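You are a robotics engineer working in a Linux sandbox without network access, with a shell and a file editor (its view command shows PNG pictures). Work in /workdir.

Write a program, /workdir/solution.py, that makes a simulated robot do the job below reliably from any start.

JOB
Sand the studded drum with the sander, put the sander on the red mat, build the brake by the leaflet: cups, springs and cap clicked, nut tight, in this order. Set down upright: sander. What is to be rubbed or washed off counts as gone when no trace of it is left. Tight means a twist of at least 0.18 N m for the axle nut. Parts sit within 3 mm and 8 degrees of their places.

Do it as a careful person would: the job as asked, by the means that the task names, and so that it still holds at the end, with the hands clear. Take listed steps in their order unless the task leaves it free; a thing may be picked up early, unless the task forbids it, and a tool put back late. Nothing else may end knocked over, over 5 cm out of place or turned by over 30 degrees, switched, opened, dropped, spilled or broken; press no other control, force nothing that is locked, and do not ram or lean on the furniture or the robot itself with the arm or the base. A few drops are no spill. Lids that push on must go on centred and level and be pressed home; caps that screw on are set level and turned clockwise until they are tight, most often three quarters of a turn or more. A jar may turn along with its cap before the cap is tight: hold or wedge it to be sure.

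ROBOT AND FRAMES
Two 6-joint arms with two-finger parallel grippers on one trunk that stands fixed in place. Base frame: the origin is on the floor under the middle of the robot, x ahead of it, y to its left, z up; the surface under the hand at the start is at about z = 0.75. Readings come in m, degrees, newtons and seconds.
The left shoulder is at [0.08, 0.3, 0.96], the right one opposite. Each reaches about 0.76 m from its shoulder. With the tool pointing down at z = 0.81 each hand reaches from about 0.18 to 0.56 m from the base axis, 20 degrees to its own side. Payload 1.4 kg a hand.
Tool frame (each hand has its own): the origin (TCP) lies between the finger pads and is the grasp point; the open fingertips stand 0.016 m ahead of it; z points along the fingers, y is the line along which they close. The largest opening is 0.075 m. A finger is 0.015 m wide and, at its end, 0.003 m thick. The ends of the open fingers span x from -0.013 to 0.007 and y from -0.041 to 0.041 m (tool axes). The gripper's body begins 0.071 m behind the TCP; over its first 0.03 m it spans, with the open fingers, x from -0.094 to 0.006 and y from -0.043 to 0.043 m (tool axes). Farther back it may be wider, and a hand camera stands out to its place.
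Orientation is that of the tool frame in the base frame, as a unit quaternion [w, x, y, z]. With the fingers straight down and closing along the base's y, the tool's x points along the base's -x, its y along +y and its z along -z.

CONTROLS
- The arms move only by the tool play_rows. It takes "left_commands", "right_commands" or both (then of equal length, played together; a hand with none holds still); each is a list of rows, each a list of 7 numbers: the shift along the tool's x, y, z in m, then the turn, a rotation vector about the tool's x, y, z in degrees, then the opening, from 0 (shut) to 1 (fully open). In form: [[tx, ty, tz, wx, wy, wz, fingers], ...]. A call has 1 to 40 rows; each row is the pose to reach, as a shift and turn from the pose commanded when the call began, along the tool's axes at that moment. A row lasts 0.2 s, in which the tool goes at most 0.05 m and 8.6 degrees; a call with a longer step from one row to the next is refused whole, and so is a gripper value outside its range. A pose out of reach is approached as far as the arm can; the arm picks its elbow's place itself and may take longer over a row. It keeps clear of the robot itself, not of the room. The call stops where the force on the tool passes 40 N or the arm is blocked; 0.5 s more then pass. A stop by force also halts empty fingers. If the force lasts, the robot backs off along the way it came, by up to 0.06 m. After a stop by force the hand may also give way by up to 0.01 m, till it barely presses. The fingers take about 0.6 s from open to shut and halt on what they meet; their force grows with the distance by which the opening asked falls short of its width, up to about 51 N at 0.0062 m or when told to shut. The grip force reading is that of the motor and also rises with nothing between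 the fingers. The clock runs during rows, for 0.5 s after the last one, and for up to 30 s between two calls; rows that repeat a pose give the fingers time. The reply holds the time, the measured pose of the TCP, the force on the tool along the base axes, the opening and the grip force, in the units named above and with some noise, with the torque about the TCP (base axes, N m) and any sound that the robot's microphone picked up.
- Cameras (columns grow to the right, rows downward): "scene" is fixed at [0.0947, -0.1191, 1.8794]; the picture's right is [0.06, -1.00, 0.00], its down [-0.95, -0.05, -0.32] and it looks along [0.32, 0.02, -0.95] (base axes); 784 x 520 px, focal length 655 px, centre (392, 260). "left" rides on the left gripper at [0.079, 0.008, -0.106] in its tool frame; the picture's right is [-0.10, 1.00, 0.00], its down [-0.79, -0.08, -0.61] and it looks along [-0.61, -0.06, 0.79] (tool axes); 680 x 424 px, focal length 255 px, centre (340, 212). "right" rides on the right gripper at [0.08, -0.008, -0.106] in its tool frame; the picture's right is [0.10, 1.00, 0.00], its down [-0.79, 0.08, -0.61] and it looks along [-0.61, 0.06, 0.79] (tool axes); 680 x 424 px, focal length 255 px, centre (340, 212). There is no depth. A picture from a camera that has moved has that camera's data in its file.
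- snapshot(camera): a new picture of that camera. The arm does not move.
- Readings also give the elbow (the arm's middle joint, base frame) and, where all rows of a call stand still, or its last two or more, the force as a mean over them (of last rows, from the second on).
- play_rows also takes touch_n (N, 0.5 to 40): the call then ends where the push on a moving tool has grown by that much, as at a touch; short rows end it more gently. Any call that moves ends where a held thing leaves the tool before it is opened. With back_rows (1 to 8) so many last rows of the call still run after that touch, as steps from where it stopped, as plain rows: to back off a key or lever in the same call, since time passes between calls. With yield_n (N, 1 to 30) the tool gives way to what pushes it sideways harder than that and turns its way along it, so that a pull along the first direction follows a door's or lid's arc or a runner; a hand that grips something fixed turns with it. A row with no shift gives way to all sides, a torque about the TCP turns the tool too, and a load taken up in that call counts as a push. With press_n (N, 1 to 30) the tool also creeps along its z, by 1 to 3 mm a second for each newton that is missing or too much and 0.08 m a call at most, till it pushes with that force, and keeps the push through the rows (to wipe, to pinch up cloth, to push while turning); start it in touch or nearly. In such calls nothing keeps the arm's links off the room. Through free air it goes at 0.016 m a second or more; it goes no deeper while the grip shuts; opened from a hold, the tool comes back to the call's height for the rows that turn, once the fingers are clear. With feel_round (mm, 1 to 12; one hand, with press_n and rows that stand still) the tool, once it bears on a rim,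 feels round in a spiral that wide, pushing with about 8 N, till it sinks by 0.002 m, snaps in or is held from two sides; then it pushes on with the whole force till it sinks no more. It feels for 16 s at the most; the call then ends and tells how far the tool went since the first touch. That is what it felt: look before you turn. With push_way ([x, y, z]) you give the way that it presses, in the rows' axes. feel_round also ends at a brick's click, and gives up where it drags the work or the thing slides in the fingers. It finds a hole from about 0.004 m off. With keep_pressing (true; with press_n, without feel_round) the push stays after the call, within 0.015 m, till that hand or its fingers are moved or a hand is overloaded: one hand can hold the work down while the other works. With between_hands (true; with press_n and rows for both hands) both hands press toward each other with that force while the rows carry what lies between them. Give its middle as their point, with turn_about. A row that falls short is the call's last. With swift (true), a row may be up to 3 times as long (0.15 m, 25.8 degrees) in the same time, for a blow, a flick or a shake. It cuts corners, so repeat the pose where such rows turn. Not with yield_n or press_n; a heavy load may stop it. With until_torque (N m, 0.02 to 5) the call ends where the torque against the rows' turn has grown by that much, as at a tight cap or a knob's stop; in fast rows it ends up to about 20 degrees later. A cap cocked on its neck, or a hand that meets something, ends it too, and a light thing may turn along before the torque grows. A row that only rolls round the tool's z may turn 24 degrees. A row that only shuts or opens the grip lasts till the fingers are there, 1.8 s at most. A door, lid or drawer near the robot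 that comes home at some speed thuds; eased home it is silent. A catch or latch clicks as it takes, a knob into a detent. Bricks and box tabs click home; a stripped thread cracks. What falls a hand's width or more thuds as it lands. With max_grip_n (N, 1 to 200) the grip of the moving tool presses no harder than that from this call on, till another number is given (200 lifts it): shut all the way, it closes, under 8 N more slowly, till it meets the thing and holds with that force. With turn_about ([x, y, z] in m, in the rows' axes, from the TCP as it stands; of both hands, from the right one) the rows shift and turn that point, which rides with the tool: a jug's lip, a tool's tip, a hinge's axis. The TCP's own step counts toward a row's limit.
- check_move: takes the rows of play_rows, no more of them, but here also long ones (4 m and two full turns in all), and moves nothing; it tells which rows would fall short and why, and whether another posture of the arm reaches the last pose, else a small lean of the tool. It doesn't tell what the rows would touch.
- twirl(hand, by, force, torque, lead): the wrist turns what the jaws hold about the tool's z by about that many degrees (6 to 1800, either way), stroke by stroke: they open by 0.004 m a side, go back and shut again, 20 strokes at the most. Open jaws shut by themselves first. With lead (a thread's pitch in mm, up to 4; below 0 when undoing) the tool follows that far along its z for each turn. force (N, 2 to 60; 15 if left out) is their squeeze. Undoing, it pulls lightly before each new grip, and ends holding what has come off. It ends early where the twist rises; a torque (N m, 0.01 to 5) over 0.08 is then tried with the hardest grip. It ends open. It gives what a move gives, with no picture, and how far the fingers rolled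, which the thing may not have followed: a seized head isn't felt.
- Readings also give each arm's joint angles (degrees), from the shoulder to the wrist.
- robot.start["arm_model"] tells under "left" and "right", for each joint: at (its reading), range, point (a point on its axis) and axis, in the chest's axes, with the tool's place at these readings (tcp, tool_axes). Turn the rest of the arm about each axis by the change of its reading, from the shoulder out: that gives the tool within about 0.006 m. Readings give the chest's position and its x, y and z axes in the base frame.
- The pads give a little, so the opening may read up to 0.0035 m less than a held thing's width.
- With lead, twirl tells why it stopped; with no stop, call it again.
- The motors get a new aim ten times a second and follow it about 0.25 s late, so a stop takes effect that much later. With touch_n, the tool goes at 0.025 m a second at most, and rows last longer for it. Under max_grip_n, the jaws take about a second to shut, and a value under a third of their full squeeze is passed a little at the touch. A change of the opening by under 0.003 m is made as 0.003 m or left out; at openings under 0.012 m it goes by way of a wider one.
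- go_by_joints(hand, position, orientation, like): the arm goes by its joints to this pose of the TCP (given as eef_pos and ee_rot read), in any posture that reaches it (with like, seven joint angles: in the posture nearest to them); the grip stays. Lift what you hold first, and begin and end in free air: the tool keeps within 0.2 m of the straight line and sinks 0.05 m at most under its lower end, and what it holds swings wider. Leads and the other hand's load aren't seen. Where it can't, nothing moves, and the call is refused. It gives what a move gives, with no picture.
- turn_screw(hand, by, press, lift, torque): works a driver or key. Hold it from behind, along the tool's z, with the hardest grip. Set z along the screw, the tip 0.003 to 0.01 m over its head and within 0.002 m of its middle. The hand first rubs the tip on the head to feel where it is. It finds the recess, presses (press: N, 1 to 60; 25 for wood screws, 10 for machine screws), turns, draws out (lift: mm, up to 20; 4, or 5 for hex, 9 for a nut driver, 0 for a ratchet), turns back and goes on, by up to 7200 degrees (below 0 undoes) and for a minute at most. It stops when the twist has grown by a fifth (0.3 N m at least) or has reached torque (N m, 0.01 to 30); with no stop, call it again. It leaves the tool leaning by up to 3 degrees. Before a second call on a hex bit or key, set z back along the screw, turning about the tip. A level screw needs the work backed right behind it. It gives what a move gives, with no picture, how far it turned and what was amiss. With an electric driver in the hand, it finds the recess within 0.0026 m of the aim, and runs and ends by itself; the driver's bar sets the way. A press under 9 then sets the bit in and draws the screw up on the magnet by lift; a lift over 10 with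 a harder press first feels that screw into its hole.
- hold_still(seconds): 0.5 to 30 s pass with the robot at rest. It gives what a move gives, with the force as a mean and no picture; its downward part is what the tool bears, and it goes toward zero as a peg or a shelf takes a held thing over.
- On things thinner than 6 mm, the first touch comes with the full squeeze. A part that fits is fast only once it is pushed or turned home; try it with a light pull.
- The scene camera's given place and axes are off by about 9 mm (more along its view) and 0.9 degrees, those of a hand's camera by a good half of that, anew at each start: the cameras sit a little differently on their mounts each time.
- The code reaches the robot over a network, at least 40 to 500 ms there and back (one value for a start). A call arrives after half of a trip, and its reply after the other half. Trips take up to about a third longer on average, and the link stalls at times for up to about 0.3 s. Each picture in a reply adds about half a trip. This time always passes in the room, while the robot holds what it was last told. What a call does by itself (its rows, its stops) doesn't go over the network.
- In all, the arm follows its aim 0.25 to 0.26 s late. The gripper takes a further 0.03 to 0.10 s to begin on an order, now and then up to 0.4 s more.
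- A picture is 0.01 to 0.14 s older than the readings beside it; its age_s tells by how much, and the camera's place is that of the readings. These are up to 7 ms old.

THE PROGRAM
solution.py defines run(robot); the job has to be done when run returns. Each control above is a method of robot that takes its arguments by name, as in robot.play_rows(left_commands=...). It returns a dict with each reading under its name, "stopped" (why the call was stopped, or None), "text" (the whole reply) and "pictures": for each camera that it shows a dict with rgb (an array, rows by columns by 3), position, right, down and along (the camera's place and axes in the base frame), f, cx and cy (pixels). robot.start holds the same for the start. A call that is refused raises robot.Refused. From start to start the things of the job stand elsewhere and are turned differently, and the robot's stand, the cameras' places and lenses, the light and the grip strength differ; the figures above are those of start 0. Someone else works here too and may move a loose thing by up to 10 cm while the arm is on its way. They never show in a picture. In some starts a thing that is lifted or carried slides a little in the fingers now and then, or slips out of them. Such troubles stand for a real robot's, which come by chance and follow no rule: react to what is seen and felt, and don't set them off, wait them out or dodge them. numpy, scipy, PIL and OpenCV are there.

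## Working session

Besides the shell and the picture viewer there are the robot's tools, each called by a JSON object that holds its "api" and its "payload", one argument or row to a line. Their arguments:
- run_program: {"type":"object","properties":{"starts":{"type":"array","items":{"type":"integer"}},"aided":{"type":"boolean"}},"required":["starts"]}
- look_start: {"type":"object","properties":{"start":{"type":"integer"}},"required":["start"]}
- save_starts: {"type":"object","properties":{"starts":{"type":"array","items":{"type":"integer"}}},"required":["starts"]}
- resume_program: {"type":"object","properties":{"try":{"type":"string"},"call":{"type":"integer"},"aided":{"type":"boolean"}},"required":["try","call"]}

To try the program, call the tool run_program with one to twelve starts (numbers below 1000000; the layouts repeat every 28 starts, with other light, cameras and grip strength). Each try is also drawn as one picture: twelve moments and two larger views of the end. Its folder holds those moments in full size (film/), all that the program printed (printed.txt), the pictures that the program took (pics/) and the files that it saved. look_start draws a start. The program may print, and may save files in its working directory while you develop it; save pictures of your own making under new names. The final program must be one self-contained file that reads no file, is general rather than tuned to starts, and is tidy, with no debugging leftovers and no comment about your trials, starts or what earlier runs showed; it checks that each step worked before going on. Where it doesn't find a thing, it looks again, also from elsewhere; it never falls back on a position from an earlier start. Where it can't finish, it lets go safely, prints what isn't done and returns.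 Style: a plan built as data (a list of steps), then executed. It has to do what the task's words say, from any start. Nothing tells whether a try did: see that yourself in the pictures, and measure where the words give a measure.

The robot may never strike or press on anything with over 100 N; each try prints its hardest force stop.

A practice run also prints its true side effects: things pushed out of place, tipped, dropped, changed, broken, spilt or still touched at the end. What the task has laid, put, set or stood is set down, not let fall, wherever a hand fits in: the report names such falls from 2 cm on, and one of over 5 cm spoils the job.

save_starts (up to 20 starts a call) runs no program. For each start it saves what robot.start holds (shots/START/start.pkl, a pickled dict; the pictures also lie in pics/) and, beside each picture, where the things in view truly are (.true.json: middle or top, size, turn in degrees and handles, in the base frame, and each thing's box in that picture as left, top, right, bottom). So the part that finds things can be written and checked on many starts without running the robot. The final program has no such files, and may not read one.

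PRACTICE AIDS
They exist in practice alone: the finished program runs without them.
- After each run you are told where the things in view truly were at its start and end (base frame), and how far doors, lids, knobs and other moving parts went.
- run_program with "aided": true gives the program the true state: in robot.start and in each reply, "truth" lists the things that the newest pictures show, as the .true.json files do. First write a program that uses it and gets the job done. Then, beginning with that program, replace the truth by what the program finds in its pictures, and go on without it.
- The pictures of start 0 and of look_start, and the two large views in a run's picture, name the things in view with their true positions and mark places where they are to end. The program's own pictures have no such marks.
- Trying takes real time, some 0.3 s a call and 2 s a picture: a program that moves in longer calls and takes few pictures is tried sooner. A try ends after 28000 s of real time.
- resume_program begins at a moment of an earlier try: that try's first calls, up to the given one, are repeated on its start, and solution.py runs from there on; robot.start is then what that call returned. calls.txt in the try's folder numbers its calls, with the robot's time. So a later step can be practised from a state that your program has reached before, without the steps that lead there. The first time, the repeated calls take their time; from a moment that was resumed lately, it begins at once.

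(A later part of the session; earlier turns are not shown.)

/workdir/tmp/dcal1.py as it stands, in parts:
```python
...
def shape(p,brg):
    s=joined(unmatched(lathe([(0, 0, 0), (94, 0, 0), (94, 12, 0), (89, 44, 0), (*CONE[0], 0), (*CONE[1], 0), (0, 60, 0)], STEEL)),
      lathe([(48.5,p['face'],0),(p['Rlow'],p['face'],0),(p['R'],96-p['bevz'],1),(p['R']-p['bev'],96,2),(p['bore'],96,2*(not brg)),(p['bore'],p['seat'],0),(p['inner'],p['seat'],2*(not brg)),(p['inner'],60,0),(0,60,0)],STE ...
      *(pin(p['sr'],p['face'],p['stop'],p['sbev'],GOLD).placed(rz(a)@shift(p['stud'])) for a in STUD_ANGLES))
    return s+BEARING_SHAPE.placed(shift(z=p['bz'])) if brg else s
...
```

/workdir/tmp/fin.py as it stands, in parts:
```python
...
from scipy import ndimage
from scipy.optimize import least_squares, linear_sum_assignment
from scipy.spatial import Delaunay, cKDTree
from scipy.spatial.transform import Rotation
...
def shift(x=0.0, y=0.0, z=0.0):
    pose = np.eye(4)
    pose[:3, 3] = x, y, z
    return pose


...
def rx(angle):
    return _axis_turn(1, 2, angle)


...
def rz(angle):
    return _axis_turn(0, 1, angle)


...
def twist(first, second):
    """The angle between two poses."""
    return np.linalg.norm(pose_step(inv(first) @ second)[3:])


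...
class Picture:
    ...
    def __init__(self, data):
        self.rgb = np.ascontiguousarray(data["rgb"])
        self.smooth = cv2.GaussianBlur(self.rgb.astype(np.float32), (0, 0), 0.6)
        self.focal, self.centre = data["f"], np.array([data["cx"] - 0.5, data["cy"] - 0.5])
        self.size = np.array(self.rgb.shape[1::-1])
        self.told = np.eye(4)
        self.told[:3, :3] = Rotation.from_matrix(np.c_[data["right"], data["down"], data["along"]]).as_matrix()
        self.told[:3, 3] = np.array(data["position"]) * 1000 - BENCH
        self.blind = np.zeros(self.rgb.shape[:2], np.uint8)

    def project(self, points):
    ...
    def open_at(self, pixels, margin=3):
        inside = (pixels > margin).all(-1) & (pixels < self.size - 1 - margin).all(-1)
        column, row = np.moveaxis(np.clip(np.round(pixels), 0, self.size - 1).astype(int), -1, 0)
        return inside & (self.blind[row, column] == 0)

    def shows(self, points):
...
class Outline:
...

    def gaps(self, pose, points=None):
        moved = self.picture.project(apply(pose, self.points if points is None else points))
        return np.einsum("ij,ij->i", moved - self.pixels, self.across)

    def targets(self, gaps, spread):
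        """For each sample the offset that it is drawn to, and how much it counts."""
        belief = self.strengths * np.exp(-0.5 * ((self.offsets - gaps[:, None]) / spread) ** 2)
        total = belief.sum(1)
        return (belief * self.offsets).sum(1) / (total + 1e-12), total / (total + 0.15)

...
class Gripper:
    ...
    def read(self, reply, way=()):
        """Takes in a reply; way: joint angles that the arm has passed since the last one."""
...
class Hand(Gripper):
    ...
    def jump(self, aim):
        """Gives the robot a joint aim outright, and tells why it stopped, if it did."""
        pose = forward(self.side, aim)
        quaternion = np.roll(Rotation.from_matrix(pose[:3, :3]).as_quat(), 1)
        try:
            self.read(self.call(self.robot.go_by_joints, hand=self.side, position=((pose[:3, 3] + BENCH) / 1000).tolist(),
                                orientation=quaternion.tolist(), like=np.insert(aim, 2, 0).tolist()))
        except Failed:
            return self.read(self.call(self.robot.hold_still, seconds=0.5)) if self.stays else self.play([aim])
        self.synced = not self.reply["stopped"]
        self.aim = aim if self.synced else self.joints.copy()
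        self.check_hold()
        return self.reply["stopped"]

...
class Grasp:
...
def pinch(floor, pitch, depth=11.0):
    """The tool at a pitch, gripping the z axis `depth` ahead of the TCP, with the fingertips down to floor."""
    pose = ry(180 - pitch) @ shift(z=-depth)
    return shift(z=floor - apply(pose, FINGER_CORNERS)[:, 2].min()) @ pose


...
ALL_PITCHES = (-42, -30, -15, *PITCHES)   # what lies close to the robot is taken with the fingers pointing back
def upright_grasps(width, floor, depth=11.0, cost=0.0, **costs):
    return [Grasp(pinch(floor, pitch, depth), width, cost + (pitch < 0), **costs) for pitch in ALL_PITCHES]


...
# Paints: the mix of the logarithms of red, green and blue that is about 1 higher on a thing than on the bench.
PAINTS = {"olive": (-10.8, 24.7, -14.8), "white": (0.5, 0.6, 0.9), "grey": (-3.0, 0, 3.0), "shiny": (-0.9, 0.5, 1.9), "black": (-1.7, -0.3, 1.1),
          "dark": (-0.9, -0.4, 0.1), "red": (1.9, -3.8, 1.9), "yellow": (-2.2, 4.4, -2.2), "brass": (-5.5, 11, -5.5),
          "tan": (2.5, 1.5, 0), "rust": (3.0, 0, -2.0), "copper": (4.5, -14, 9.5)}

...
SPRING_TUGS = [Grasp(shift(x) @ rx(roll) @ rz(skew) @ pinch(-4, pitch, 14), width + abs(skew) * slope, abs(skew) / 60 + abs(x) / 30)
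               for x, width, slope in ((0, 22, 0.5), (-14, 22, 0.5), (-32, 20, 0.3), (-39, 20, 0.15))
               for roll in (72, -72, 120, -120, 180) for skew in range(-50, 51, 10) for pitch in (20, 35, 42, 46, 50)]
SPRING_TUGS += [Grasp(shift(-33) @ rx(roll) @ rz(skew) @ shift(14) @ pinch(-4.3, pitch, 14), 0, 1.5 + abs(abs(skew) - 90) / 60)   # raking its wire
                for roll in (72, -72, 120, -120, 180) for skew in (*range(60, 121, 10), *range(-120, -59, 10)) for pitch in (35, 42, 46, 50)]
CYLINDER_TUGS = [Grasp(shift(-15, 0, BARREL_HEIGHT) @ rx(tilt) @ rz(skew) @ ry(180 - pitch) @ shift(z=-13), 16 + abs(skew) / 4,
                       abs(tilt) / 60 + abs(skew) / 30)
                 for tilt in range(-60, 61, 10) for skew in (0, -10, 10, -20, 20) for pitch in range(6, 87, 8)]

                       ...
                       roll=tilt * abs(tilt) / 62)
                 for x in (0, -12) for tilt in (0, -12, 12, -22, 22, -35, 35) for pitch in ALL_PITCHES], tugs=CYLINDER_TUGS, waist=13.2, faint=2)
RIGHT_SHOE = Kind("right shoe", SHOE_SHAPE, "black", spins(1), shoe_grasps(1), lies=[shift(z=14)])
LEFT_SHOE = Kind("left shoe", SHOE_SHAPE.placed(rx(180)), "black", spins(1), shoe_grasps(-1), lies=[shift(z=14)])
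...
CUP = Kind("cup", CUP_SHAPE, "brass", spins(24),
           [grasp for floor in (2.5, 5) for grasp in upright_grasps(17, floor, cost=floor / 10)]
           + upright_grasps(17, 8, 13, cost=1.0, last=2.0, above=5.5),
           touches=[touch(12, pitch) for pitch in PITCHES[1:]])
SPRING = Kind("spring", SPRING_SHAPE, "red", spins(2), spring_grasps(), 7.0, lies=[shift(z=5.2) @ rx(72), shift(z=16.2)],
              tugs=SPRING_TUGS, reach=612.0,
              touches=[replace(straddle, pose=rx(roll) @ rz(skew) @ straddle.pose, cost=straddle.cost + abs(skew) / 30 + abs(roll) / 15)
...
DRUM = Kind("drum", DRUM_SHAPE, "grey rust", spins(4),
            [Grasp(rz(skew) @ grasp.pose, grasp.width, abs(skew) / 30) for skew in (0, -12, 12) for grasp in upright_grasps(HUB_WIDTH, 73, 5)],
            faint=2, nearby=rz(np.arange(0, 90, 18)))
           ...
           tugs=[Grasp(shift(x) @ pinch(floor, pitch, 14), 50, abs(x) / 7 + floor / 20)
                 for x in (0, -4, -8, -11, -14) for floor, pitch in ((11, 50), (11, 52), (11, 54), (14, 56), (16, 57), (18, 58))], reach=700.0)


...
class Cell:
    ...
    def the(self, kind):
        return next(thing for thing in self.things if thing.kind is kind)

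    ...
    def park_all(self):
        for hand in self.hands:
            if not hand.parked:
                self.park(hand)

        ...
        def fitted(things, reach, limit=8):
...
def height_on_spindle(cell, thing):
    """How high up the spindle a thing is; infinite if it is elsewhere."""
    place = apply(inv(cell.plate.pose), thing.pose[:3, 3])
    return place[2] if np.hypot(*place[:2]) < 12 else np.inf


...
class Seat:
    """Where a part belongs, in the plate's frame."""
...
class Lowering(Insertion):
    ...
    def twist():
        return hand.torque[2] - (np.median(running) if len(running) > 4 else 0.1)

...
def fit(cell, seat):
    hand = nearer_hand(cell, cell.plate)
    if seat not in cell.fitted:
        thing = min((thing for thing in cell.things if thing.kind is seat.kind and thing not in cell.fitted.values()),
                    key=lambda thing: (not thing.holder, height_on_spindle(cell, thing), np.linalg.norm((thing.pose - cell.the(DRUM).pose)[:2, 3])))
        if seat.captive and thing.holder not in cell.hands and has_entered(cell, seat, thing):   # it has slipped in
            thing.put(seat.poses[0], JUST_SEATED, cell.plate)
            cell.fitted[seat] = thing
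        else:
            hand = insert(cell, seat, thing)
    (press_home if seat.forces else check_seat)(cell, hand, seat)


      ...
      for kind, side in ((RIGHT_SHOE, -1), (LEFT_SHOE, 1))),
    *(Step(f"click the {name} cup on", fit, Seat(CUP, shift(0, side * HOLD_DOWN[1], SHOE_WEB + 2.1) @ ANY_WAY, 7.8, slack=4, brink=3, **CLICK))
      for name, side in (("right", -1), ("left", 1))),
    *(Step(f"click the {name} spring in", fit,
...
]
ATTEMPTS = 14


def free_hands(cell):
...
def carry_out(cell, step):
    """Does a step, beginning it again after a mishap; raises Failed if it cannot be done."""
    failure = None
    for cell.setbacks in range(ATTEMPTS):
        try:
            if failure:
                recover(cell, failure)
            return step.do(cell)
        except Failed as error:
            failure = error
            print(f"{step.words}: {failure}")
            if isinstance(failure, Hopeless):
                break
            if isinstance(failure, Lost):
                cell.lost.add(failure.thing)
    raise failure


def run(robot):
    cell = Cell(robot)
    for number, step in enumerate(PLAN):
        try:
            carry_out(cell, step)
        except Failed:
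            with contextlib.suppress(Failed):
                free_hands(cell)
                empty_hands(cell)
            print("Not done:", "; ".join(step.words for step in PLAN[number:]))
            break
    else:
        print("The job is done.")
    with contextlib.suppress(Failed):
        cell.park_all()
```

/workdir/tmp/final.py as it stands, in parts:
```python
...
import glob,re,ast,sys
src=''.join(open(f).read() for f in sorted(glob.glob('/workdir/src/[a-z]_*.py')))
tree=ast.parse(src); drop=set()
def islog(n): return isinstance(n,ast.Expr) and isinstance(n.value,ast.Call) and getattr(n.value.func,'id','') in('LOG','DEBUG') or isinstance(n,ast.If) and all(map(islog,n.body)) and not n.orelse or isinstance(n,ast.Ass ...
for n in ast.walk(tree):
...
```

```bash
cd /workdir && grep -n "class Picture" src/*.py; grep -n "def gaps" src/*.py; tmp/e <<'E'
import glob
def mod(s):
    return [f.split('/')[-1][:-3] for f in glob.glob('/workdir/src/[a-z]_*.py') if s in open(f).read()][0]
sub('a_base','from scipy.optimize import least_squares, linear_sum_assignment\n','')
m=mod('self.blind = ')
sub(m,'        self.blind = np.zeros(self.rgb.shape[:2], np.uint8)\n','')
sub(m,'''        inside = (pixels > margin).all(-1) & (pixels < self.size - 1 - margin).all(-1)
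        column, row = np.moveaxis(np.clip(np.round(pixels), 0, self.size - 1).astype(int), -1, 0)
        return inside & (self.blind[row, column] == 0)
''','''        return (pixels > margin).all(-1) & (pixels < self.size - 1 - margin).all(-1)
''')
cut(mod('def gaps(self'),'    def gaps(self','    def targets(','')
sub('i_kinds','''"shiny": (-0.9, 0.5, 1.9), "black": (-1.7, -0.3, 1.1),
          "dark": (-0.9, -0.4, 0.1), "red": (1.9, -3.8, 1.9), "yellow": (-2.2, 4.4, -2.2), "brass": (-5.5, 11, -5.5),
          "tan"''','''"shiny": (-0.9, 0.5, 1.9),
          "black": (-1.7, -0.3, 1.1), "dark": (-0.9, -0.4, 0.1), "red": (1.9, -3.8, 1.9), "yellow": (-2.2, 4.4, -2.2),
          "brass": (-5.5, 11, -5.5), "tan"''')
cut('i_kinds','SPRING_TUGS += [','CYLINDER_TUGS = ','''SPRING_RAKES = [Grasp(shift(-33) @ rx(roll) @ rz(side * skew) @ shift(14) @ pinch(-4.3, pitch, 14), 0, 1.5 + abs(skew - 90) / 60)
                for roll in (72, -72, 120, -120, 180) for side in (1, -1) for skew in range(60, 121, 10) for pitch in (35, 42, 46, 50)]
''')
sub('i_kinds','tugs=SPRING_TUGS,','tugs=SPRING_TUGS + SPRING_RAKES,')
sub('i_kinds','''for pitch in ALL_PITCHES], tugs=CYLINDER_TUGS''','''for pitch in ALL_PITCHES],
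                tugs=CYLINDER_TUGS''')
sub('i_kinds','''abs(skew) / 30) for skew in (0, -12, 12) for grasp in upright_grasps(HUB''','''abs(skew) / 30)
             for skew in (0, -12, 12) for grasp in upright_grasps(HUB''')
sub('i_kinds','''(18, 58))], reach=700.0)''','''(18, 58))],
           reach=700.0)''')
sub('r_job','''        thing = min((thing for thing in cell.things if thing.kind is seat.kind and thing not in cell.fitted.values()),
                    key=lambda thing: (not thing.holder, height_on_spindle(cell, thing), np.linalg.norm((thing.pose - cell.the(DRUM).pose)[:2, 3])))
''','''        drum = cell.the(DRUM).pose
        thing = min((thing for thing in cell.things if thing.kind is seat.kind and thing not in cell.fitted.values()),
                    key=lambda thing: (not thing.holder, height_on_spindle(cell, thing), np.linalg.norm((thing.pose - drum)[:2, 3])))
''')
sub('r_job','''cup on", fit, Seat(CUP''','''cup on", fit,
           Seat(CUP''')
s=open('/workdir/src/o_nut.py').read().replace('twist()','extra_torque()'); open('/workdir/src/o_nut.py','w').write(s)
sub('r_job','''ATTEMPTS = 14
''','''ATTEMPTS = 14
MISHAPS = (Failed, ArithmeticError, LookupError, ValueError)   # also pictures or readings that cannot be reckoned with
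''')
sub('r_job','except Failed as error:\n            failure = error\n            print','except MISHAPS as error:\n            failure = error\n            print')
sub('r_job','''        except Failed:
            with contextlib.suppress(Failed):
                free_hands''','''        except MISHAPS:
            with contextlib.suppress(*MISHAPS):
                free_hands''')
sub('r_job','''    with contextlib.suppress(Failed):
        cell.park_all()''','''    with contextlib.suppress(*MISHAPS):
        cell.park_all()''')
sub('r_job','raises Failed if it cannot be done','raises the last one if it cannot be done')
E
sed -i "s/getattr(n.targets\[0\],'attr','')=='last'/getattr(n.targets[0],'attr','') in('last','force')/" tmp/final.py; grep -n "blind" src/*.py tmp/harness.py tmp/rp.py; cat tmp/run17.py; cat tmp/harness.py | head -90; tmp/b 17;  python tmp/lint.py tmp/fin.py x
```

```text
src/c_fit.py:10:class Picture:
src/c_fit.py:116:    def gaps(self, pose, points=None):
def check_found(cell,T):
    o=[]
    for th in cell.things:
        c=[(np.linalg.norm(apply(th.pose,K.middle)-apply(q,K.middle)),min(np.linalg.norm(pose_step(inv(th.pose@u)@q)[3:]) for u in K.turns)) for K,q in map(truth_pose,T) if K is th.kind]
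        if c: d,a=min(c); o.append(f'{d:.0f}' if d<12 and a<15 else f'{th.kind.name}!{d:.0f}/{a:.0f}')
    W=truth_pose(next(t for t in T if t['name']=='axle washer'))[1]@rz(90)@shift(180,35,-12)
    LOG('CHECK',pose_step(inv(W)@cell.plate.pose)[[0,1,5]],*o)
def run(robot):
    import glob
    robot=start_dev(robot); T=list(robot.truth or []); V0=View.__init__
    def wrapped(f):
        def g(s): p=f(s); T.extend(robot.truth or []); return p
        return g
    Hand.snapshot=wrapped(Hand.snapshot); Watcher.snapshot=wrapped(Watcher.snapshot)
    def vi(s,p,eye,hiders,doubt=.5): V0(s,p,eye,hiders,doubt); robot.note('view',dict(eye=eye,hiders=hiders.astype(np.float32),doubt=doubt))
    View.__init__=vi
    if robot.start['clock']>0:
        def gap(c):
            r=max((h.reply for h in c.hands),key=lambda r:r['clock']); return sum(np.abs(np.subtract(r[k],robot.start[k])).sum() for k in ('left_eef_pos','right_eef_pos'))+abs(r['clock']-robot.start['clock'])/300
        cell,n=min(((load_state(robot,glob.glob(f'/workdir/runs/{a}*/state_{n}.pkl')[0]),n) for a,n in RESUME),key=lambda c:gap(c[0])); _DBG['n']=n; LOG('resumed',n,f'{gap(cell):.3f}')
    else: cell=Cell(robot); cell.step=0
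    try:
        for k in range(cell.step,UPTO+1 if UPTO>=0 else cell.step-UPTO):
            LOG('STEP',k,PLAN[k].words,'t',cell.hands[0].reply['clock'] if hasattr(cell.hands[0],'reply') else 0,'cpu',_time.process_time())
            carry_out(cell,PLAN[k]); cell.step=k+1; save_state(cell,f'before {k+1}')
            if k==0 and T: check_found(cell,T)
        cell.park_all(); LOG('END ok')
    except Failed as e: LOG('END failed',k,e)
    except Exception: LOG('END crash',_tb.format_exc()[-900:])
from types import SimpleNamespace as NS
import pickle as _pk, time as _time, traceback as _tb
np.set_printoptions(precision=2,suppress=True,linewidth=200)
class Rec:
    """logs all calls"""
    def __init__(s,robot):
        s._r=robot; s.start=robot.start; s.Refused=robot.Refused; s.f=open('calls.pkl','wb'); s.n=0; s.truth=robot.start.get('truth'); s.note('start',{},robot.start)
    def note(s,name,kw,r=None):
        if isinstance(r,dict) and r.get('pictures'):
            r=dict(r); r['pictures']={k:{**{a:b for a,b in v.items() if a!='rgb'},'png':cv2.imencode('.png',v['rgb'])[1]} for k,v in r['pictures'].items()}
        _pk.dump((name,kw,r),s.f); s.f.flush()
    def __getattr__(s,name):
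        fn=getattr(s._r,name)
        def call(**kw):
            s.n+=1
            try: r=fn(**kw)
            except s.Refused as e: s.note(name,kw,str(e)); raise
            s.note(name,kw,r)
            if r.get('truth'): s.truth=r['truth']
            if r.get('heard'): LOG('HEARD',r['heard'])
            return r
        return call
TRUTH=True
_DBG=dict(n=0,robot=None,pics=True)
def LOG(*a):
    print(f"[{_DBG['robot'].n}]",*[f'{x:.1f}' if isinstance(x,float) else x.round(1) if isinstance(x,np.ndarray) else x for x in a],file=_DBG['log'],flush=True)
def DEBUG(cell,hand,pic,things,fit,good):
    n=_DBG['robot'].n
    LOG('look',hand.side[0],*[f'{t.kind.name}:{s:.2f}/{c}' for t,s,c in zip(things,fit.scores,fit.counts)],f'f{min(fit.scores[-2:]):.2f} s{fit.surprise:.1f}','' if good else 'BAD')
    eye=inv(hand.camera(fit.mean)[0]); items=[(s.shape,eye@s.frame(fit.mean)[0]) for s in [t.sight for t in things]+hand.sights]
    faces=np.concatenate([apply(p,s.faces) for s,p in items]); px=[]
    for s,p in items[:len(things)]:
        P=apply(p,s.points[s.edges(inv(p)[:3,3])]); P=P[P[:,2]>10]; px.append(pic.project(P[~hidden(P,faces,2.5)]))
    if TRUTH: LOG('   T',*[(t['name'][:6],(np.array(t['centre'])*1000-BENCH).astype(int).tolist(),t['yaw'],t['tilt']) for t in _DBG['robot'].truth or [] if 'centre' in t and any(th.kind.name.split()[-1] in t['name'] and np.linalg.norm(np.array(t['centre'])*1000-BENCH-apply(th.pose,th.kind.middle))<30 for th in things if th.kind is not PLATE)])
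    _DBG['robot'].note('overlay',dict(n=n,px=px,good=good,side=hand.side,names=[t.kind.name for t in things]))
def WHERE(): return ' '.join(f'{f.name}:{f.lineno}' for f in _tb.extract_tb(__import__('sys').exc_info()[2])[2:])
def TT(th):
    if not TRUTH: return ''
    c=apply(th.pose,th.kind.middle); L=[(np.linalg.norm(np.array(t['centre'])*1000-BENCH-c),t) for t in _DBG['robot'].truth or [] if 'centre' in t and th.kind.name.split()[-1] in t['name']]
    if not L: return ''
    t=min(L,key=lambda a:a[0])[1]; return f"T{(np.array(t['centre'])*1000-BENCH).round().astype(int).tolist()}/{t['yaw']:.0f}/{t['tilt']}"
def start_dev(robot):
    robot=Rec(robot); _DBG['robot']=robot; _DBG['log']=open('log.txt','w'); return robot
def truth_pose(t):
    key='centre' if 'centre' in t else 'top'; p=np.array(t[key])*1000-BENCH; n=t['name']; T=shift(p[0],p[1],0)@rz(t['yaw'])
    if n=='relined shoe':
        T=shift(z=14)@T@rx(t['tilt'])@rz(90)@shift(.8,39,0)
        return (LEFT_SHOE,T@rx(180)) if t['tilt']>90 else (RIGHT_SHOE,T)
    if n=='return spring': return SPRING,(shift(z=16.2)@T if t['tilt']<30 else shift(z=5.3)@T@shift(y=-3.8)@rx(72))
    K={'hold-down cup':CUP,'wheel bearing':BEARING,'spacer tube':SPACER,'axle washer':WASHER,'axle nut':NUT,'dust cap':CAP,'sander':SANDER,'studded drum':DRUM,'wheel cylinder':CYLINDER,'red mat':MAT}.get(n)
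    return K,(shift(z=12)@T if K is WASHER else T)
def save_state(cell,name):
    r=cell.robot
    for h in cell.hands+[cell.watcher]: h.robot=None
    cell.robot=None
    class P(_pk.Pickler):
        def persistent_id(s,o):
            if isinstance(o,Seat): return ('S',next(k for k,s in enumerate(PLAN) if s.seat is o))
            if isinstance(o,Grasp):
                for k,v in list(globals().items()):
                    if isinstance(v,Kind) and k.isupper():
                        for i,g in enumerate(v.grasps):
                            if g is o: return ('G',k,i)
            if isinstance(o,Kind): return ('K',next(k for k,v in globals().items() if v is o and k.isupper()))
            if isinstance(o,type) and o.__name__ in globals() and globals()[o.__name__] is o and o.__module__==Kind.__module__: return ('K',o.__name__)
    with open(f'state_{r.n+_DBG["n"]}.pkl','wb') as f: P(f).dump(cell)
    cell.robot=r
    for h in cell.hands+[cell.watcher]: h.robot=r
    LOG('saved',name,r.n+_DBG['n'])
def load_state(robot,path):
    class U(_pk.Unpickler):
        def persistent_load(s,p): return PLAN[p[1]].seat if p[0]=='S' else globals()[p[1]].grasps[p[2]] if p[0]=='G' else globals()[p[1]]
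    cell=U(open(path,'rb')).load(); cell.robot=robot
    if not hasattr(cell,'lost'): cell.lost=set()
    for h in cell.hands: h.shunned=getattr(h,"shunned",[]); h.measured=True
    if not hasattr(cell,'watcher'): cell.watcher=Watcher(NS(start=_pk.load(open('/workdir/shots/'+path.split('_start')[1].split('/')[0]+'/start.pkl','rb'))),cell.belief)
    for h in cell.hands+[cell.watcher]: h.robot=robot
    return cell
def first(cell,K): return next(t for t in cell.things if t.kind is K and t.holder is None)
!! ATTR belief sum 383
!! ATTR belief sum 383
unused globals: ['FINGER_SECTIONS', 'loft', 'touch']
unused attrs: []
long lines: []
```

{"api": "run_program", "payload": {
  "starts": [168,169,170,171,173,174,176,177,179,184,185,186],
  "aided": true
}}

```text
start 168: the program ran to its end; ended at 2072 s after 1211 calls; force stops 0; side effects: none; picture: runs/091_start168/film.png
truly, at the start (base frame, m): sander middle [0.367, -0.126, 0.768], turned -90.0 degrees; studded drum middle [0.523, -0.371, 0.798], turned 101.0 degrees; red mat top [0.36, -0.32, 0.755], turned -90.0 degrees; wheel cylinder middle [0.629, 0.152, 0.763], turned 180.0 degrees; relined shoe middle [0.464, 0.366, 0.764], turned 89.0 degrees; wheel bearing middle [0.477, 0.453, 0.756], turned 87.0 degrees; relined shoe middle [0.465, 0.161, 0.764], turned -76.0 degrees; wheel bearing middle [0.388, -0.208, 0.756], turned 142.0 degrees; spacer tube middle [0.457, 0.276, 0.772], turned 149.0 degrees; axle washer middle [0.365, -0.015, 0.763], turned -90.0 degrees; hold-down cup middle [0.32, 0.405, 0.756], turned -104.0 degrees; hold-down cup middle [0.343, 0.332, 0.756], turned -99.0 degrees; return spring middle [0.555, 0.267, 0.754], turned -125.0 degrees; return spring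 middle [0.724, 0.267, 0.754], turned -31.0 degrees; axle nut middle [0.465, -0.121, 0.756], turned -44.0 degrees; dust cap middle [0.601, 0.418, 0.765], turned -26.0 degrees
truly, at the end (base frame, m): sander middle [0.355, -0.32, 0.773], turned -92.0 degrees; studded drum middle [0.545, 0.02, 0.841], turned 115.0 degrees; red mat top [0.36, -0.32, 0.755], turned -90.0 degrees; dust cap middle [0.545, 0.02, 0.898], turned -71.0 degrees; cork-lined disc middle [0.455, -0.58, 0.819], turned 0.0 degrees; cork-lined disc middle [0.455, -0.55, 0.819], turned 0.0 degrees; cork-lined disc middle [0.455, -0.61, 0.819], turned 0.0 degrees; cork-lined disc middle [0.455, -0.64, 0.819], turned 0.0 degrees; cork-lined disc middle [0.455, -0.67, 0.819], turned 0.0 degrees; steel disc middle [0.455, -0.7, 0.818], turned 90.0 degrees; steel disc middle [0.455, -0.73, 0.818], turned 90.0 degrees; steel disc middle [0.455, -0.76, 0.818], turned 90.0 degrees; steel disc middle [0.455, -0.79, 0.818], turned -90.0 degrees
click the near spring in: the spring was out of reach and has been drawn nearer

start 169: the program ran to its end; ended at 2107 s after 964 calls; force stops 0; side effects: none; picture: runs/091_start169/film.png
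truly, at the start (base frame, m): sander middle [0.335, -0.04, 0.768], turned -12.0 degrees; studded drum middle [0.565, -0.189, 0.798], turned -159.0 degrees; red mat top [0.36, -0.27, 0.755], turned -90.0 degrees; wheel cylinder middle [0.403, -0.074, 0.763], turned 101.0 degrees; relined shoe middle [0.43, 0.446, 0.764], turned 99.0 degrees; wheel bearing middle [0.452, 0.222, 0.756], turned 77.0 degrees; relined shoe middle [0.435, 0.317, 0.764], turned -92.0 degrees; wheel bearing middle [0.374, 0.11, 0.756], turned 39.0 degrees; spacer tube middle [0.3, 0.31, 0.772], turned -127.0 degrees; axle washer middle [0.365, 0.035, 0.763], turned -90.0 degrees; hold-down cup middle [0.31, 0.485, 0.756], turned -35.0 degrees; hold-down cup middle [0.336, 0.403, 0.756], turned 92.0 degrees; return spring middle [0.606, 0.207, 0.754], turned 10.0 degrees; return spring middle [0.738, 0.347, 0.754], turned -35.0 degrees; axle nut middle [0.432, -0.012, 0.756], turned -23.0 degrees; dust cap middle [0.599, 0.395, 0.765], turned 43.0 degrees
truly, at the end (base frame, m): sander middle [0.361, -0.266, 0.773], turned -150.0 degrees; studded drum middle [0.545, 0.07, 0.841], turned -133.0 degrees; red mat top [0.36, -0.27, 0.755], turned -90.0 degrees; wheel bearing middle [0.545, 0.07, 0.883], turned 62.0 degrees; axle washer middle [0.545, 0.07, 0.891], turned -93.0 degrees; axle nut middle [0.545, 0.07, 0.907], turned -115.0 degrees; dust cap middle [0.599, 0.395, 0.765], turned 43.0 degrees; cork-lined disc middle [0.455, -0.59, 0.819], turned 0.0 degrees; cork-lined disc middle [0.455, -0.56, 0.819], turned 0.0 degrees; cork-lined disc middle [0.455, -0.62, 0.819], turned 0.0 degrees; cork-lined disc middle [0.455, -0.53, 0.819], turned 0.0 degrees; cork-lined disc middle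 [0.455, -0.5, 0.819], turned 0.0 degrees; steel disc middle [0.455, -0.65, 0.818], turned 90.0 degrees; steel disc middle [0.455, -0.68, 0.818], turned 90.0 degrees; steel disc middle [0.455, -0.71, 0.818], turned 90.0 degrees; steel disc middle [0.455, -0.74, 0.818], turned -90.0 degrees
click the near spring in: the spring was out of reach and has been drawn nearer
click the near spring in: the spring was out of reach and has been drawn nearer
tighten the nut: the nut is not where it should be
tighten the nut: the nut is nowhere to be seen

start 170: the program ran to its end; ended at 1988 s after 1260 calls; force stops 0; side effects: none; picture: runs/091_start170/film.png
truly, at the start (base frame, m): sander middle [0.227, -0.125, 0.768], turned -100.0 degrees; studded drum middle [0.456, -0.133, 0.798], turned -69.0 degrees; red mat top [0.26, -0.22, 0.755], turned -90.0 degrees; wheel cylinder middle [0.223, 0.292, 0.763], turned -157.0 degrees; relined shoe middle [0.345, 0.468, 0.764], turned 118.0 degrees; wheel bearing middle [0.207, 0.11, 0.756], turned -92.0 degrees; relined shoe middle [0.334, 0.321, 0.764], turned -86.0 degrees; wheel bearing middle [0.27, 0.219, 0.756], turned 85.0 degrees; spacer tube middle [0.297, -0.008, 0.772], turned 30.0 degrees; axle washer middle [0.265, 0.085, 0.763], turned -90.0 degrees; hold-down cup middle [0.225, 0.497, 0.756], turned 74.0 degrees; hold-down cup middle [0.237, 0.41, 0.756], turned -74.0 degrees; return spring middle [0.47, 0.283, 0.754], turned 177.0 degrees; return spring middle [0.423, 0.251, 0.754], turned -15.0 degrees; axle nut middle [0.202, -0.002, 0.756], turned 58.0 degrees; dust cap middle [0.552, 0.442, 0.765], turned 35.0 degrees
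truly, at the end (base frame, m): studded drum middle [0.445, 0.12, 0.841], turned -49.0 degrees; dust cap middle [0.445, 0.12, 0.898], turned -10.0 degrees; cork-lined disc middle [0.355, -0.57, 0.819], turned 0.0 degrees; steel disc middle [0.355, -0.6, 0.818], turned 90.0 degrees; cork-lined disc middle [0.355, -0.54, 0.819], turned 0.0 degrees; steel disc middle [0.355, -0.63, 0.818], turned 90.0 degrees; cork-lined disc middle [0.355, -0.51, 0.819], turned 0.0 degrees; steel disc middle [0.355, -0.66, 0.818], turned 90.0 degrees; cork-lined disc middle [0.355, -0.48, 0.819], turned 0.0 degrees; steel disc middle [0.355, -0.69, 0.818], turned -90.0 degrees; cork-lined disc middle [0.355, -0.45, 0.819], turned 0.0 degrees
click the left cup on: the cup is not where it should be
click the far spring in: the bearing is not where it should be
slide the inner bearing down the spindle: something is in the way at the bearing
slide the inner bearing down the spindle: something is in the way at the bearing
set the nut on the spindle: the left hand was held up on its way

start 171: the program ran to its end; ended at 2417 s after 1317 calls; force stops 0; side effects: none; picture: runs/091_start171/film.png
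truly, at the start (base frame, m): sander middle [0.309, 0.084, 0.768], turned 87.0 degrees; studded drum middle [0.5, -0.048, 0.798], turned 147.0 degrees; red mat top [0.31, -0.12, 0.755], turned -90.0 degrees; wheel cylinder middle [0.509, 0.333, 0.763], turned -20.0 degrees; relined shoe middle [0.441, 0.582, 0.764], turned 89.0 degrees; wheel bearing middle [0.313, 0.341, 0.756], turned -170.0 degrees; relined shoe middle [0.429, 0.457, 0.764], turned -84.0 degrees; wheel bearing middle [0.396, 0.377, 0.756], turned -172.0 degrees; spacer tube middle [0.253, 0.275, 0.772], turned -36.0 degrees; axle washer middle [0.315, 0.185, 0.763], turned -90.0 degrees; hold-down cup middle [0.337, 0.534, 0.756], turned 82.0 degrees; hold-down cup middle [0.274, 0.476, 0.756], turned -118.0 degrees; return spring middle [0.596, 0.339, 0.754], turned -1.0 degrees; return spring middle [0.599, 0.506, 0.754], turned -13.0 degrees; axle nut middle [0.258, 0.131, 0.756], turned -68.0 degrees; dust cap middle [0.565, 0.577, 0.765], turned 91.0 degrees
truly, at the end (base frame, m): sander middle [0.309, -0.122, 0.773], turned 134.0 degrees; studded drum middle [0.495, 0.22, 0.841], turned 132.0 degrees; red mat top [0.31, -0.12, 0.755], turned -90.0 degrees; dust cap middle [0.495, 0.22, 0.898], turned 61.0 degrees; steel disc middle [0.405, -0.56, 0.818], turned 90.0 degrees; steel disc middle [0.405, -0.59, 0.818], turned -90.0 degrees; steel disc middle [0.405, -0.53, 0.818], turned 90.0 degrees; steel disc middle [0.405, -0.5, 0.818], turned 90.0 degrees; cork-lined disc middle [0.405, -0.47, 0.819], turned 0.0 degrees; cork-lined disc middle [0.405, -0.44, 0.819], turned 0.0 degrees; cork-lined disc middle [0.405, -0.41, 0.819], turned 0.0 degrees; cork-lined disc middle [0.405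, -0.38, 0.819], turned 0.0 degrees; cork-lined disc middle [0.405, -0.35, 0.819], turned 0.0 degrees
sand the drum: a part of the drum cannot be seen
sand the drum: a part of the drum cannot be seen
sand the drum: the sander is not where it should be
lay the right shoe on its pins: the right shoe is not where it should be
click the far spring in: the spring has rolled over
click the far spring in: the left hand was held up on its way
click the far spring in: the left hand was held up on its way
click the far spring in: the left hand was held up on its way
click the far spring in: the left hand was held up on its way
slide the spacer down the spindle: the spacer is not where it should be

start 173: the program ran to its end; ended at 4685 s after 1514 calls; force stops 0; side effects: none; picture: runs/091_start173/film.png
truly, at the start (base frame, m): sander middle [0.331, -0.212, 0.768], turned -19.0 degrees; studded drum middle [0.573, -0.327, 0.798], turned -104.0 degrees; red mat top [0.36, -0.32, 0.755], turned -90.0 degrees; wheel cylinder middle [0.497, 0.185, 0.763], turned 38.0 degrees; relined shoe middle [0.434, 0.408, 0.764], turned 83.0 degrees; wheel bearing middle [0.406, 0.076, 0.756], turned 166.0 degrees; relined shoe middle [0.468, 0.292, 0.764], turned -115.0 degrees; wheel bearing middle [0.404, 0.175, 0.756], turned -71.0 degrees; spacer tube middle [0.308, 0.246, 0.772], turned 95.0 degrees; axle washer middle [0.365, -0.015, 0.763], turned -90.0 degrees; hold-down cup middle [0.297, 0.437, 0.756], turned -68.0 degrees; hold-down cup middle [0.368, 0.334, 0.756], turned -149.0 degrees; return spring middle [0.585, 0.22, 0.762], turned -90.0 degrees; return spring middle [0.648, 0.183, 0.754], turned 56.0 degrees; axle nut middle [0.391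, -0.14, 0.756], turned -106.0 degrees; dust cap middle [0.711, 0.34, 0.765], turned 123.0 degrees
truly, at the end (base frame, m): sander middle [0.331, -0.212, 0.768], turned -19.0 degrees; studded drum middle [0.573, -0.327, 0.798], turned -104.0 degrees; red mat top [0.36, -0.32, 0.755], turned -90.0 degrees; wheel cylinder middle [0.497, 0.185, 0.763], turned 38.0 degrees; relined shoe middle [0.434, 0.408, 0.764], turned 83.0 degrees; wheel bearing middle [0.406, 0.076, 0.756], turned 166.0 degrees; relined shoe middle [0.468, 0.292, 0.764], turned -115.0 degrees; wheel bearing middle [0.404, 0.175, 0.756], turned -71.0 degrees; spacer tube middle [0.308, 0.246, 0.772], turned 95.0 degrees; axle washer middle [0.365, -0.015, 0.763], turned -90.0 degrees; hold-down cup middle [0.297, 0.437, 0.756], turned -68.0 degrees; hold-down cup middle [0.368, 0.334, 0.756], turned -149.0 degrees; return spring middle [0.585, 0.22, 0.762], turned -90.0 degrees; return spring middle [0.648, 0.183, 0.754], turned 56.0 degrees; axle nut middle [0.391, -0.14, 0.756], turned -106.0 degrees; dust cap middle [0.711, 0.34, 0.765], turned 123.0 degrees
find the things: the cup is nowhere to be seen
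find the things: the cup is nowhere to be seen
find the things: the cup is nowhere to be seen
find the things: the cup is nowhere to be seen
find the things: the cup is nowhere to be seen
find the things: the cup is nowhere to be seen
find the things: the cup is nowhere to be seen
find the things: the cup is nowhere to be seen
find the things: the cup is nowhere to be seen
find the things: the cup is nowhere to be seen
find the things: the cup is nowhere to be seen
find the things: the cup is nowhere to be seen
find the things: the cup is nowhere to be seen
find the things: the cup is nowhere to be seen

start 174: the program ran to its end; ended at 2086 s after 1096 calls; force stops 0; side effects: none; picture: runs/091_start174/film.png
truly, at the start (base frame, m): sander middle [0.333, -0.004, 0.768], turned 89.0 degrees; studded drum middle [0.525, -0.188, 0.798], turned 90.0 degrees; red mat top [0.31, -0.22, 0.755], turned -90.0 degrees; wheel cylinder middle [0.454, -0.064, 0.763], turned -2.0 degrees; relined shoe middle [0.428, 0.486, 0.764], turned 91.0 degrees; wheel bearing middle [0.314, 0.484, 0.756], turned -94.0 degrees; relined shoe middle [0.429, 0.392, 0.764], turned -92.0 degrees; wheel bearing middle [0.361, 0.151, 0.756], turned 123.0 degrees; spacer tube middle [0.297, 0.225, 0.772], turned 79.0 degrees; axle washer middle [0.315, 0.085, 0.763], turned -90.0 degrees; hold-down cup middle [0.321, 0.427, 0.756], turned -10.0 degrees; hold-down cup middle [0.418, 0.312, 0.756], turned -56.0 degrees; return spring middle [0.491, 0.283, 0.754], turned 58.0 degrees; return spring middle [0.595, 0.32, 0.762], turned -90.0 degrees; axle nut middle [0.488, 0.001, 0.756], turned -101.0 degrees; dust cap middle [0.564, 0.453, 0.765], turned -28.0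 degrees
truly, at the end (base frame, m): sander middle [0.307, -0.219, 0.773], turned 45.0 degrees; studded drum middle [0.495, 0.12, 0.841], turned 133.0 degrees; red mat top [0.31, -0.22, 0.755], turned -90.0 degrees; dust cap middle [0.495, 0.12, 0.898], turned -59.0 degrees; cork-lined disc middle [0.405, -0.57, 0.819], turned 0.0 degrees; steel disc middle [0.405, -0.6, 0.818], turned 90.0 degrees; cork-lined disc middle [0.405, -0.54, 0.819], turned 0.0 degrees; steel disc middle [0.405, -0.63, 0.818], turned 90.0 degrees; cork-lined disc middle [0.405, -0.51, 0.819], turned 0.0 degrees; steel disc middle [0.405, -0.66, 0.818], turned 90.0 degrees; cork-lined disc middle [0.405, -0.48, 0.819], turned 0.0 degrees; steel disc middle [0.405, -0.69, 0.818], turned -90.0 degrees; cork-lined disc middle [0.405, -0.45, 0.819], turned 0.0 degrees
sand the drum: the drum is not where it should be
lower the drum over the shoes: the drum is not where it should be

start 176: the program ran to its end; ended at 1890 s after 1177 calls; force stops 0; side effects: none; picture: runs/091_start176/film.png
truly, at the start (base frame, m): sander middle [0.327, -0.13, 0.768], turned -166.0 degrees; studded drum middle [0.518, -0.31, 0.798], turned 7.0 degrees; red mat top [0.31, -0.32, 0.755], turned -90.0 degrees; wheel cylinder middle [0.772, 0.255, 0.763], turned -157.0 degrees; relined shoe middle [0.452, 0.379, 0.764], turned 111.0 degrees; wheel bearing middle [0.279, 0.096, 0.756], turned -62.0 degrees; relined shoe middle [0.432, 0.153, 0.764], turned -82.0 degrees; wheel bearing middle [0.363, 0.069, 0.756], turned 17.0 degrees; spacer tube middle [0.34, -0.209, 0.772], turned 151.0 degrees; axle washer middle [0.315, -0.015, 0.763], turned -90.0 degrees; hold-down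 cup middle [0.331, 0.441, 0.756], turned 160.0 degrees; hold-down cup middle [0.432, 0.237, 0.756], turned 101.0 degrees; return spring middle [0.614, 0.287, 0.754], turned 171.0 degrees; axle nut middle [0.395, -0.142, 0.756], turned -48.0 degrees; dust cap middle [0.706, 0.373, 0.765], turned 19.0 degrees; cork-lined disc middle [0.405, -0.55, 0.819], turned 0.0 degrees
truly, at the end (base frame, m): sander middle [0.311, -0.317, 0.773], turned 14.0 degrees; studded drum middle [0.495, 0.02, 0.841], turned -39.0 degrees; red mat top [0.31, -0.32, 0.755], turned -90.0 degrees; dust cap middle [0.495, 0.02, 0.898], turned -22.0 degrees; cork-lined disc middle [0.405, -0.58, 0.819], turned 0.0 degrees; cork-lined disc middle [0.405, -0.61, 0.819], turned 0.0 degrees; cork-lined disc middle [0.405, -0.55, 0.819], turned 0.0 degrees; cork-lined disc middle [0.405, -0.64, 0.819], turned 0.0 degrees; cork-lined disc middle [0.405, -0.67, 0.819], turned 0.0 degrees; steel disc middle [0.405, -0.7, 0.818], turned 90.0 degrees; steel disc middle [0.405, -0.73, 0.818], turned 90.0 degrees; steel disc middle [0.405, -0.76, 0.818], turned 90.0 degrees; steel disc middle [0.405, -0.79, 0.818], turned -90.0 degrees
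slide the spacer down the spindle: the spacer is not where it should be
slide the spacer down the spindle: the spacer had tipped over and has been set up again

start 177: the program ran to its end; ended at 1813 s after 1111 calls; force stops 1, the hardest at 40 N; side effects: none; picture: runs/091_start177/film.png
truly, at the start (base frame, m): sander middle [0.325, -0.17, 0.768], turned -1.0 degrees; studded drum middle [0.511, -0.27, 0.798], turned -90.0 degrees; red mat top [0.31, -0.32, 0.755], turned -90.0 degrees; wheel cylinder middle [0.757, 0.262, 0.763], turned 131.0 degrees; relined shoe middle [0.438, 0.381, 0.764], turned 91.0 degrees; wheel bearing middle [0.464, 0.267, 0.756], turned 11.0 degrees; relined shoe middle [0.364, 0.144, 0.764], turned -84.0 degrees; wheel bearing middle [0.338, 0.287, 0.756], turned 98.0 degrees; spacer tube middle [0.28, 0.307, 0.772], turned -141.0 degrees; axle washer middle [0.315, -0.015, 0.763], turned -90.0 degrees; hold-down cup middle [0.335, 0.417, 0.756], turned -149.0 degrees; hold-down cup middle [0.353, 0.217, 0.756], turned 95.0 degrees; return spring middle [0.549, 0.322, 0.754], turned 123.0 degrees; axle nut middle [0.366, -0.085, 0.756], turned 124.0 degrees; dust cap middle [0.64, 0.38, 0.765], turned 82.0 degrees; cork-lined disc middle [0.405, -0.55, 0.819], turned 0.0 degrees
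truly, at the end (base frame, m): sander middle [0.307, -0.318, 0.773], turned -166.0 degrees; studded drum middle [0.495, 0.02, 0.841], turned -128.0 degrees; red mat top [0.31, -0.32, 0.755], turned -90.0 degrees; dust cap middle [0.495, 0.02, 0.898], turned 24.0 degrees; cork-lined disc middle [0.405, -0.58, 0.819], turned 0.0 degrees; cork-lined disc middle [0.405, -0.61, 0.819], turned 0.0 degrees; cork-lined disc middle [0.405, -0.55, 0.819], turned 0.0 degrees; cork-lined disc middle [0.405, -0.64, 0.819], turned 0.0 degrees; cork-lined disc middle [0.405, -0.67, 0.819], turned 0.0 degrees; steel disc middle [0.405, -0.7, 0.818], turned 90.0 degrees; steel disc middle [0.405, -0.73, 0.818], turned 90.0 degrees; steel disc middle [0.405, -0.76, 0.818], turned 90.0 degrees; steel disc middle [0.405, -0.79, 0.818], turned -90.0 degrees
click the cap on: the cap is not where it should be
click the cap on: the cap is not where it should be

start 179: the program ran to its end; ended at 958 s after 492 calls; force stops 0; side effects: none; picture: runs/091_start179/film.png
truly, at the start (base frame, m): sander middle [0.303, -0.164, 0.768], turned 72.0 degrees; studded drum middle [0.463, -0.282, 0.798], turned 15.0 degrees; red mat top [0.31, -0.32, 0.755], turned -90.0 degrees; wheel cylinder middle [0.39, 0.173, 0.763], turned 35.0 degrees; relined shoe middle [0.436, 0.403, 0.764], turned 92.0 degrees; wheel bearing middle [0.298, 0.224, 0.756], turned -130.0 degrees; relined shoe middle [0.422, 0.261, 0.764], turned -89.0 degrees; wheel bearing middle [0.31, 0.131, 0.756], turned -16.0 degrees; spacer tube middle [0.374, -0.06, 0.772], turned 21.0 degrees; axle washer middle [0.315, -0.015, 0.763], turned -90.0 degrees; hold-down cup middle [0.279, 0.388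, 0.756], turned 13.0 degrees; hold-down cup middle [0.368, 0.336, 0.756], turned 126.0 degrees; return spring middle [0.597, 0.32, 0.754], turned -168.0 degrees; return spring middle [0.6, 0.106, 0.754], turned 71.0 degrees; axle nut middle [0.387, -0.115, 0.756], turned -12.0 degrees; dust cap middle [0.689, 0.398, 0.765], turned -70.0 degrees
truly, at the end (base frame, m): sander middle [0.309, -0.32, 0.773], turned 90.0 degrees; studded drum middle [0.451, -0.29, 0.798], turned 19.0 degrees; red mat top [0.31, -0.32, 0.755], turned -90.0 degrees; wheel cylinder middle [0.551, 0.02, 0.809], turned -89.0 degrees; relined shoe middle [0.495, 0.059, 0.809], turned 89.0 degrees; wheel bearing middle [0.298, 0.224, 0.756], turned -130.0 degrees; relined shoe middle [0.495, -0.02, 0.809], turned -91.0 degrees; wheel bearing middle [0.31, 0.128, 0.756], turned -19.0 degrees; spacer tube middle [0.374, -0.06, 0.772], turned 21.0 degrees; axle washer middle [0.315, -0.015, 0.763], turned -90.0 degrees; hold-down cup middle [0.495, 0.076, 0.817], turned -17.0 degrees; hold-down cup middle [0.495, -0.036, 0.817], turned 128.0 degrees; return spring middle [0.533, 0.019, 0.811], turned 91.0 degrees; axle nut middle [0.387, -0.115, 0.756], turned -12.0 degrees; dust cap middle [0.689, 0.398, 0.765], turned -70.0 degrees; cork-lined disc middle [0.405, -0.58, 0.819], turned 0.0 degrees
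lay the right shoe on its pins: the right shoe is not where it should be
click the far spring in: the spring is not where it should be
click the far spring in: no hand can get at the spring
click the far spring in: no hand can get at the spring
click the far spring in: no hand can get at the spring
click the far spring in: no hand can get at the spring
click the far spring in: no hand can get at the spring
click the far spring in: no hand can get at the spring
click the far spring in: no hand can get at the spring
click the far spring in: no hand can get at the spring
click the far spring in: no hand can get at the spring
click the far spring in: no hand can get at the spring
click the far spring in: no hand can get at the spring
click the far spring in: no hand can get at the spring
click the far spring in: no hand can get at the spring

start 184: the program ran to its end; ended at 2134 s after 1279 calls; force stops 1, the hardest at 56 N; side effects: none; picture: runs/091_start184/film.png
truly, at the start (base frame, m): sander middle [0.342, -0.094, 0.768], turned 43.0 degrees; studded drum middle [0.518, -0.207, 0.798], turned 66.0 degrees; red mat top [0.36, -0.27, 0.755], turned -90.0 degrees; wheel cylinder middle [0.79, 0.369, 0.763], turned 2.0 degrees; relined shoe middle [0.466, 0.467, 0.764], turned 92.0 degrees; wheel bearing middle [0.331, 0.099, 0.756], turned 155.0 degrees; relined shoe middle [0.444, 0.314, 0.764], turned -61.0 degrees; wheel bearing middle [0.358, 0.202, 0.756], turned 174.0 degrees; spacer tube middle [0.505, 0.2, 0.772], turned -92.0 degrees; axle washer middle [0.365, 0.035, 0.763], turned -90.0 degrees; hold-down cup middle [0.316, 0.385, 0.756], turned 2.0 degrees; hold-down cup middle [0.406, 0.215, 0.756], turned 176.0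 degrees; return spring middle [0.587, 0.221, 0.754], turned 18.0 degrees; return spring middle [0.681, 0.127, 0.754], turned -93.0 degrees; axle nut middle [0.513, -0.045, 0.756], turned 81.0 degrees; dust cap middle [0.683, 0.387, 0.765], turned -53.0 degrees
truly, at the end (base frame, m): sander middle [0.355, -0.272, 0.773], turned 103.0 degrees; studded drum middle [0.545, 0.07, 0.841], turned 42.0 degrees; red mat top [0.36, -0.27, 0.755], turned -90.0 degrees; dust cap middle [0.545, 0.07, 0.898], turned -97.0 degrees; cork-lined disc middle [0.455, -0.59, 0.819], turned 0.0 degrees; cork-lined disc middle [0.455, -0.56, 0.819], turned 0.0 degrees; cork-lined disc middle [0.455, -0.62, 0.819], turned 0.0 degrees; cork-lined disc middle [0.455, -0.53, 0.819], turned 0.0 degrees; steel disc middle [0.455, -0.65, 0.818], turned 90.0 degrees; cork-lined disc middle [0.455, -0.5, 0.819], turned 0.0 degrees; steel disc middle [0.455, -0.68, 0.818], turned 90.0 degrees; steel disc middle [0.455, -0.71, 0.818], turned 90.0 degrees; steel disc middle [0.455, -0.74, 0.818], turned -90.0 degrees
set the wheel cylinder in its pocket: the wheel cylinder was out of reach and has been drawn nearer
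click the far spring in: the spring was out of reach and has been drawn nearer
click the far spring in: the spring was out of reach and has been drawn nearer
slide the inner bearing down the spindle: the bearing is stuck
press the outer bearing into the hub: the bearing does not go home

start 185: the program ran to its end; ended at 1985 s after 1268 calls; force stops 0; side effects: none; picture: runs/091_start185/film.png
truly, at the start (base frame, m): sander middle [0.455, -0.292, 0.768], turned -91.0 degrees; studded drum middle [0.62, -0.39, 0.798], turned -63.0 degrees; red mat top [0.36, -0.37, 0.755], turned -90.0 degrees; wheel cylinder middle [0.394, 0.022, 0.763], turned 146.0 degrees; relined shoe middle [0.437, 0.336, 0.764], turned 76.0 degrees; wheel bearing middle [0.438, -0.122, 0.756], turned -57.0 degrees; relined shoe middle [0.426, 0.218, 0.764], turned -88.0 degrees; wheel bearing middle [0.42, -0.049, 0.756], turned 94.0 degrees; spacer tube middle [0.539, 0.167, 0.772], turned 13.0 degrees; axle washer middle [0.365, -0.065, 0.763], turned -90.0 degrees; hold-down cup middle [0.33, 0.33, 0.756], turned -145.0 degrees; hold-down cup middle [0.3, 0.227, 0.756], turned -148.0 degrees; return spring middle [0.594, 0.104, 0.754], turned 111.0 degrees; return spring middle [0.661, 0.079, 0.754], turned 97.0 degrees; axle nut middle [0.514, -0.214, 0.756], turned 47.0 degrees; dust cap middle [0.65, 0.347, 0.765], turned 78.0 degrees
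truly, at the end (base frame, m): sander middle [0.357, -0.369, 0.773], turned -106.0 degrees; studded drum middle [0.545, -0.03, 0.841], turned -41.0 degrees; red mat top [0.36, -0.37, 0.755], turned -90.0 degrees; dust cap middle [0.545, -0.03, 0.898], turned 47.0 degrees; cork-lined disc middle [0.455, -0.6, 0.819], turned 0.0 degrees; cork-lined disc middle [0.455, -0.63, 0.819], turned 0.0 degrees; cork-lined disc middle [0.455, -0.66, 0.819], turned 0.0 degrees; cork-lined disc middle [0.455, -0.69, 0.819], turned 0.0 degrees; cork-lined disc middle [0.455, -0.72, 0.819], turned 0.0 degrees; steel disc middle [0.455, -0.75, 0.818], turned 90.0 degrees; steel disc middle [0.455, -0.78, 0.818], turned 90.0 degrees; steel disc middle [0.455, -0.81, 0.818], turned 90.0 degrees; steel disc middle [0.455, -0.84, 0.818], turned -90.0 degrees
click the near spring in: the spring was out of reach and has been drawn nearer
click the near spring in: the spring was out of reach and has been drawn nearer

start 186: the program ran to its end; ended at 1693 s after 1110 calls; force stops 1, the hardest at 40 N; side effects: none; picture: runs/091_start186/film.png
truly, at the start (base frame, m): sander middle [0.309, -0.05, 0.768], turned 45.0 degrees; studded drum middle [0.483, -0.121, 0.798], turned 5.0 degrees; red mat top [0.31, -0.17, 0.755], turned -90.0 degrees; wheel cylinder middle [0.494, 0.041, 0.763], turned -28.0 degrees; relined shoe middle [0.4, 0.544, 0.764], turned 110.0 degrees; wheel bearing middle [0.457, 0.315, 0.756], turned -15.0 degrees; relined shoe middle [0.389, 0.424, 0.764], turned -79.0 degrees; wheel bearing middle [0.38, 0.24, 0.756], turned -93.0 degrees; spacer tube middle [0.384, 0.029, 0.772], turned -13.0 degrees; axle washer middle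 [0.315, 0.135, 0.763], turned -90.0 degrees; hold-down cup middle [0.272, 0.531, 0.756], turned -45.0 degrees; hold-down cup middle [0.28, 0.411, 0.756], turned 10.0 degrees; return spring middle [0.529, 0.442, 0.754], turned 10.0 degrees; return spring middle [0.595, 0.37, 0.762], turned -90.0 degrees; axle nut middle [0.265, 0.014, 0.756], turned 15.0 degrees; dust cap middle [0.559, 0.535, 0.765], turned 141.0 degrees
truly, at the end (base frame, m): sander middle [0.304, -0.17, 0.773], turned -136.0 degrees; studded drum middle [0.495, 0.17, 0.841], turned -22.0 degrees; red mat top [0.31, -0.17, 0.755], turned -90.0 degrees; dust cap middle [0.495, 0.17, 0.898], turned 96.0 degrees; steel disc middle [0.405, -0.58, 0.818], turned 90.0 degrees; steel disc middle [0.405, -0.55, 0.818], turned 90.0 degrees; steel disc middle [0.405, -0.61, 0.818], turned 90.0 degrees; cork-lined disc middle [0.405, -0.52, 0.819], turned 0.0 degrees; steel disc middle [0.405, -0.64, 0.818], turned -90.0 degrees; cork-lined disc middle [0.405, -0.49, 0.819], turned 0.0 degrees; cork-lined disc middle [0.405, -0.46, 0.819], turned 0.0 degrees; cork-lined disc middle [0.405, -0.43, 0.819], turned 0.0 degrees; cork-lined disc middle [0.405, -0.4, 0.819], turned 0.0 degrees
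click the cap on: the cap is not where it should be
```

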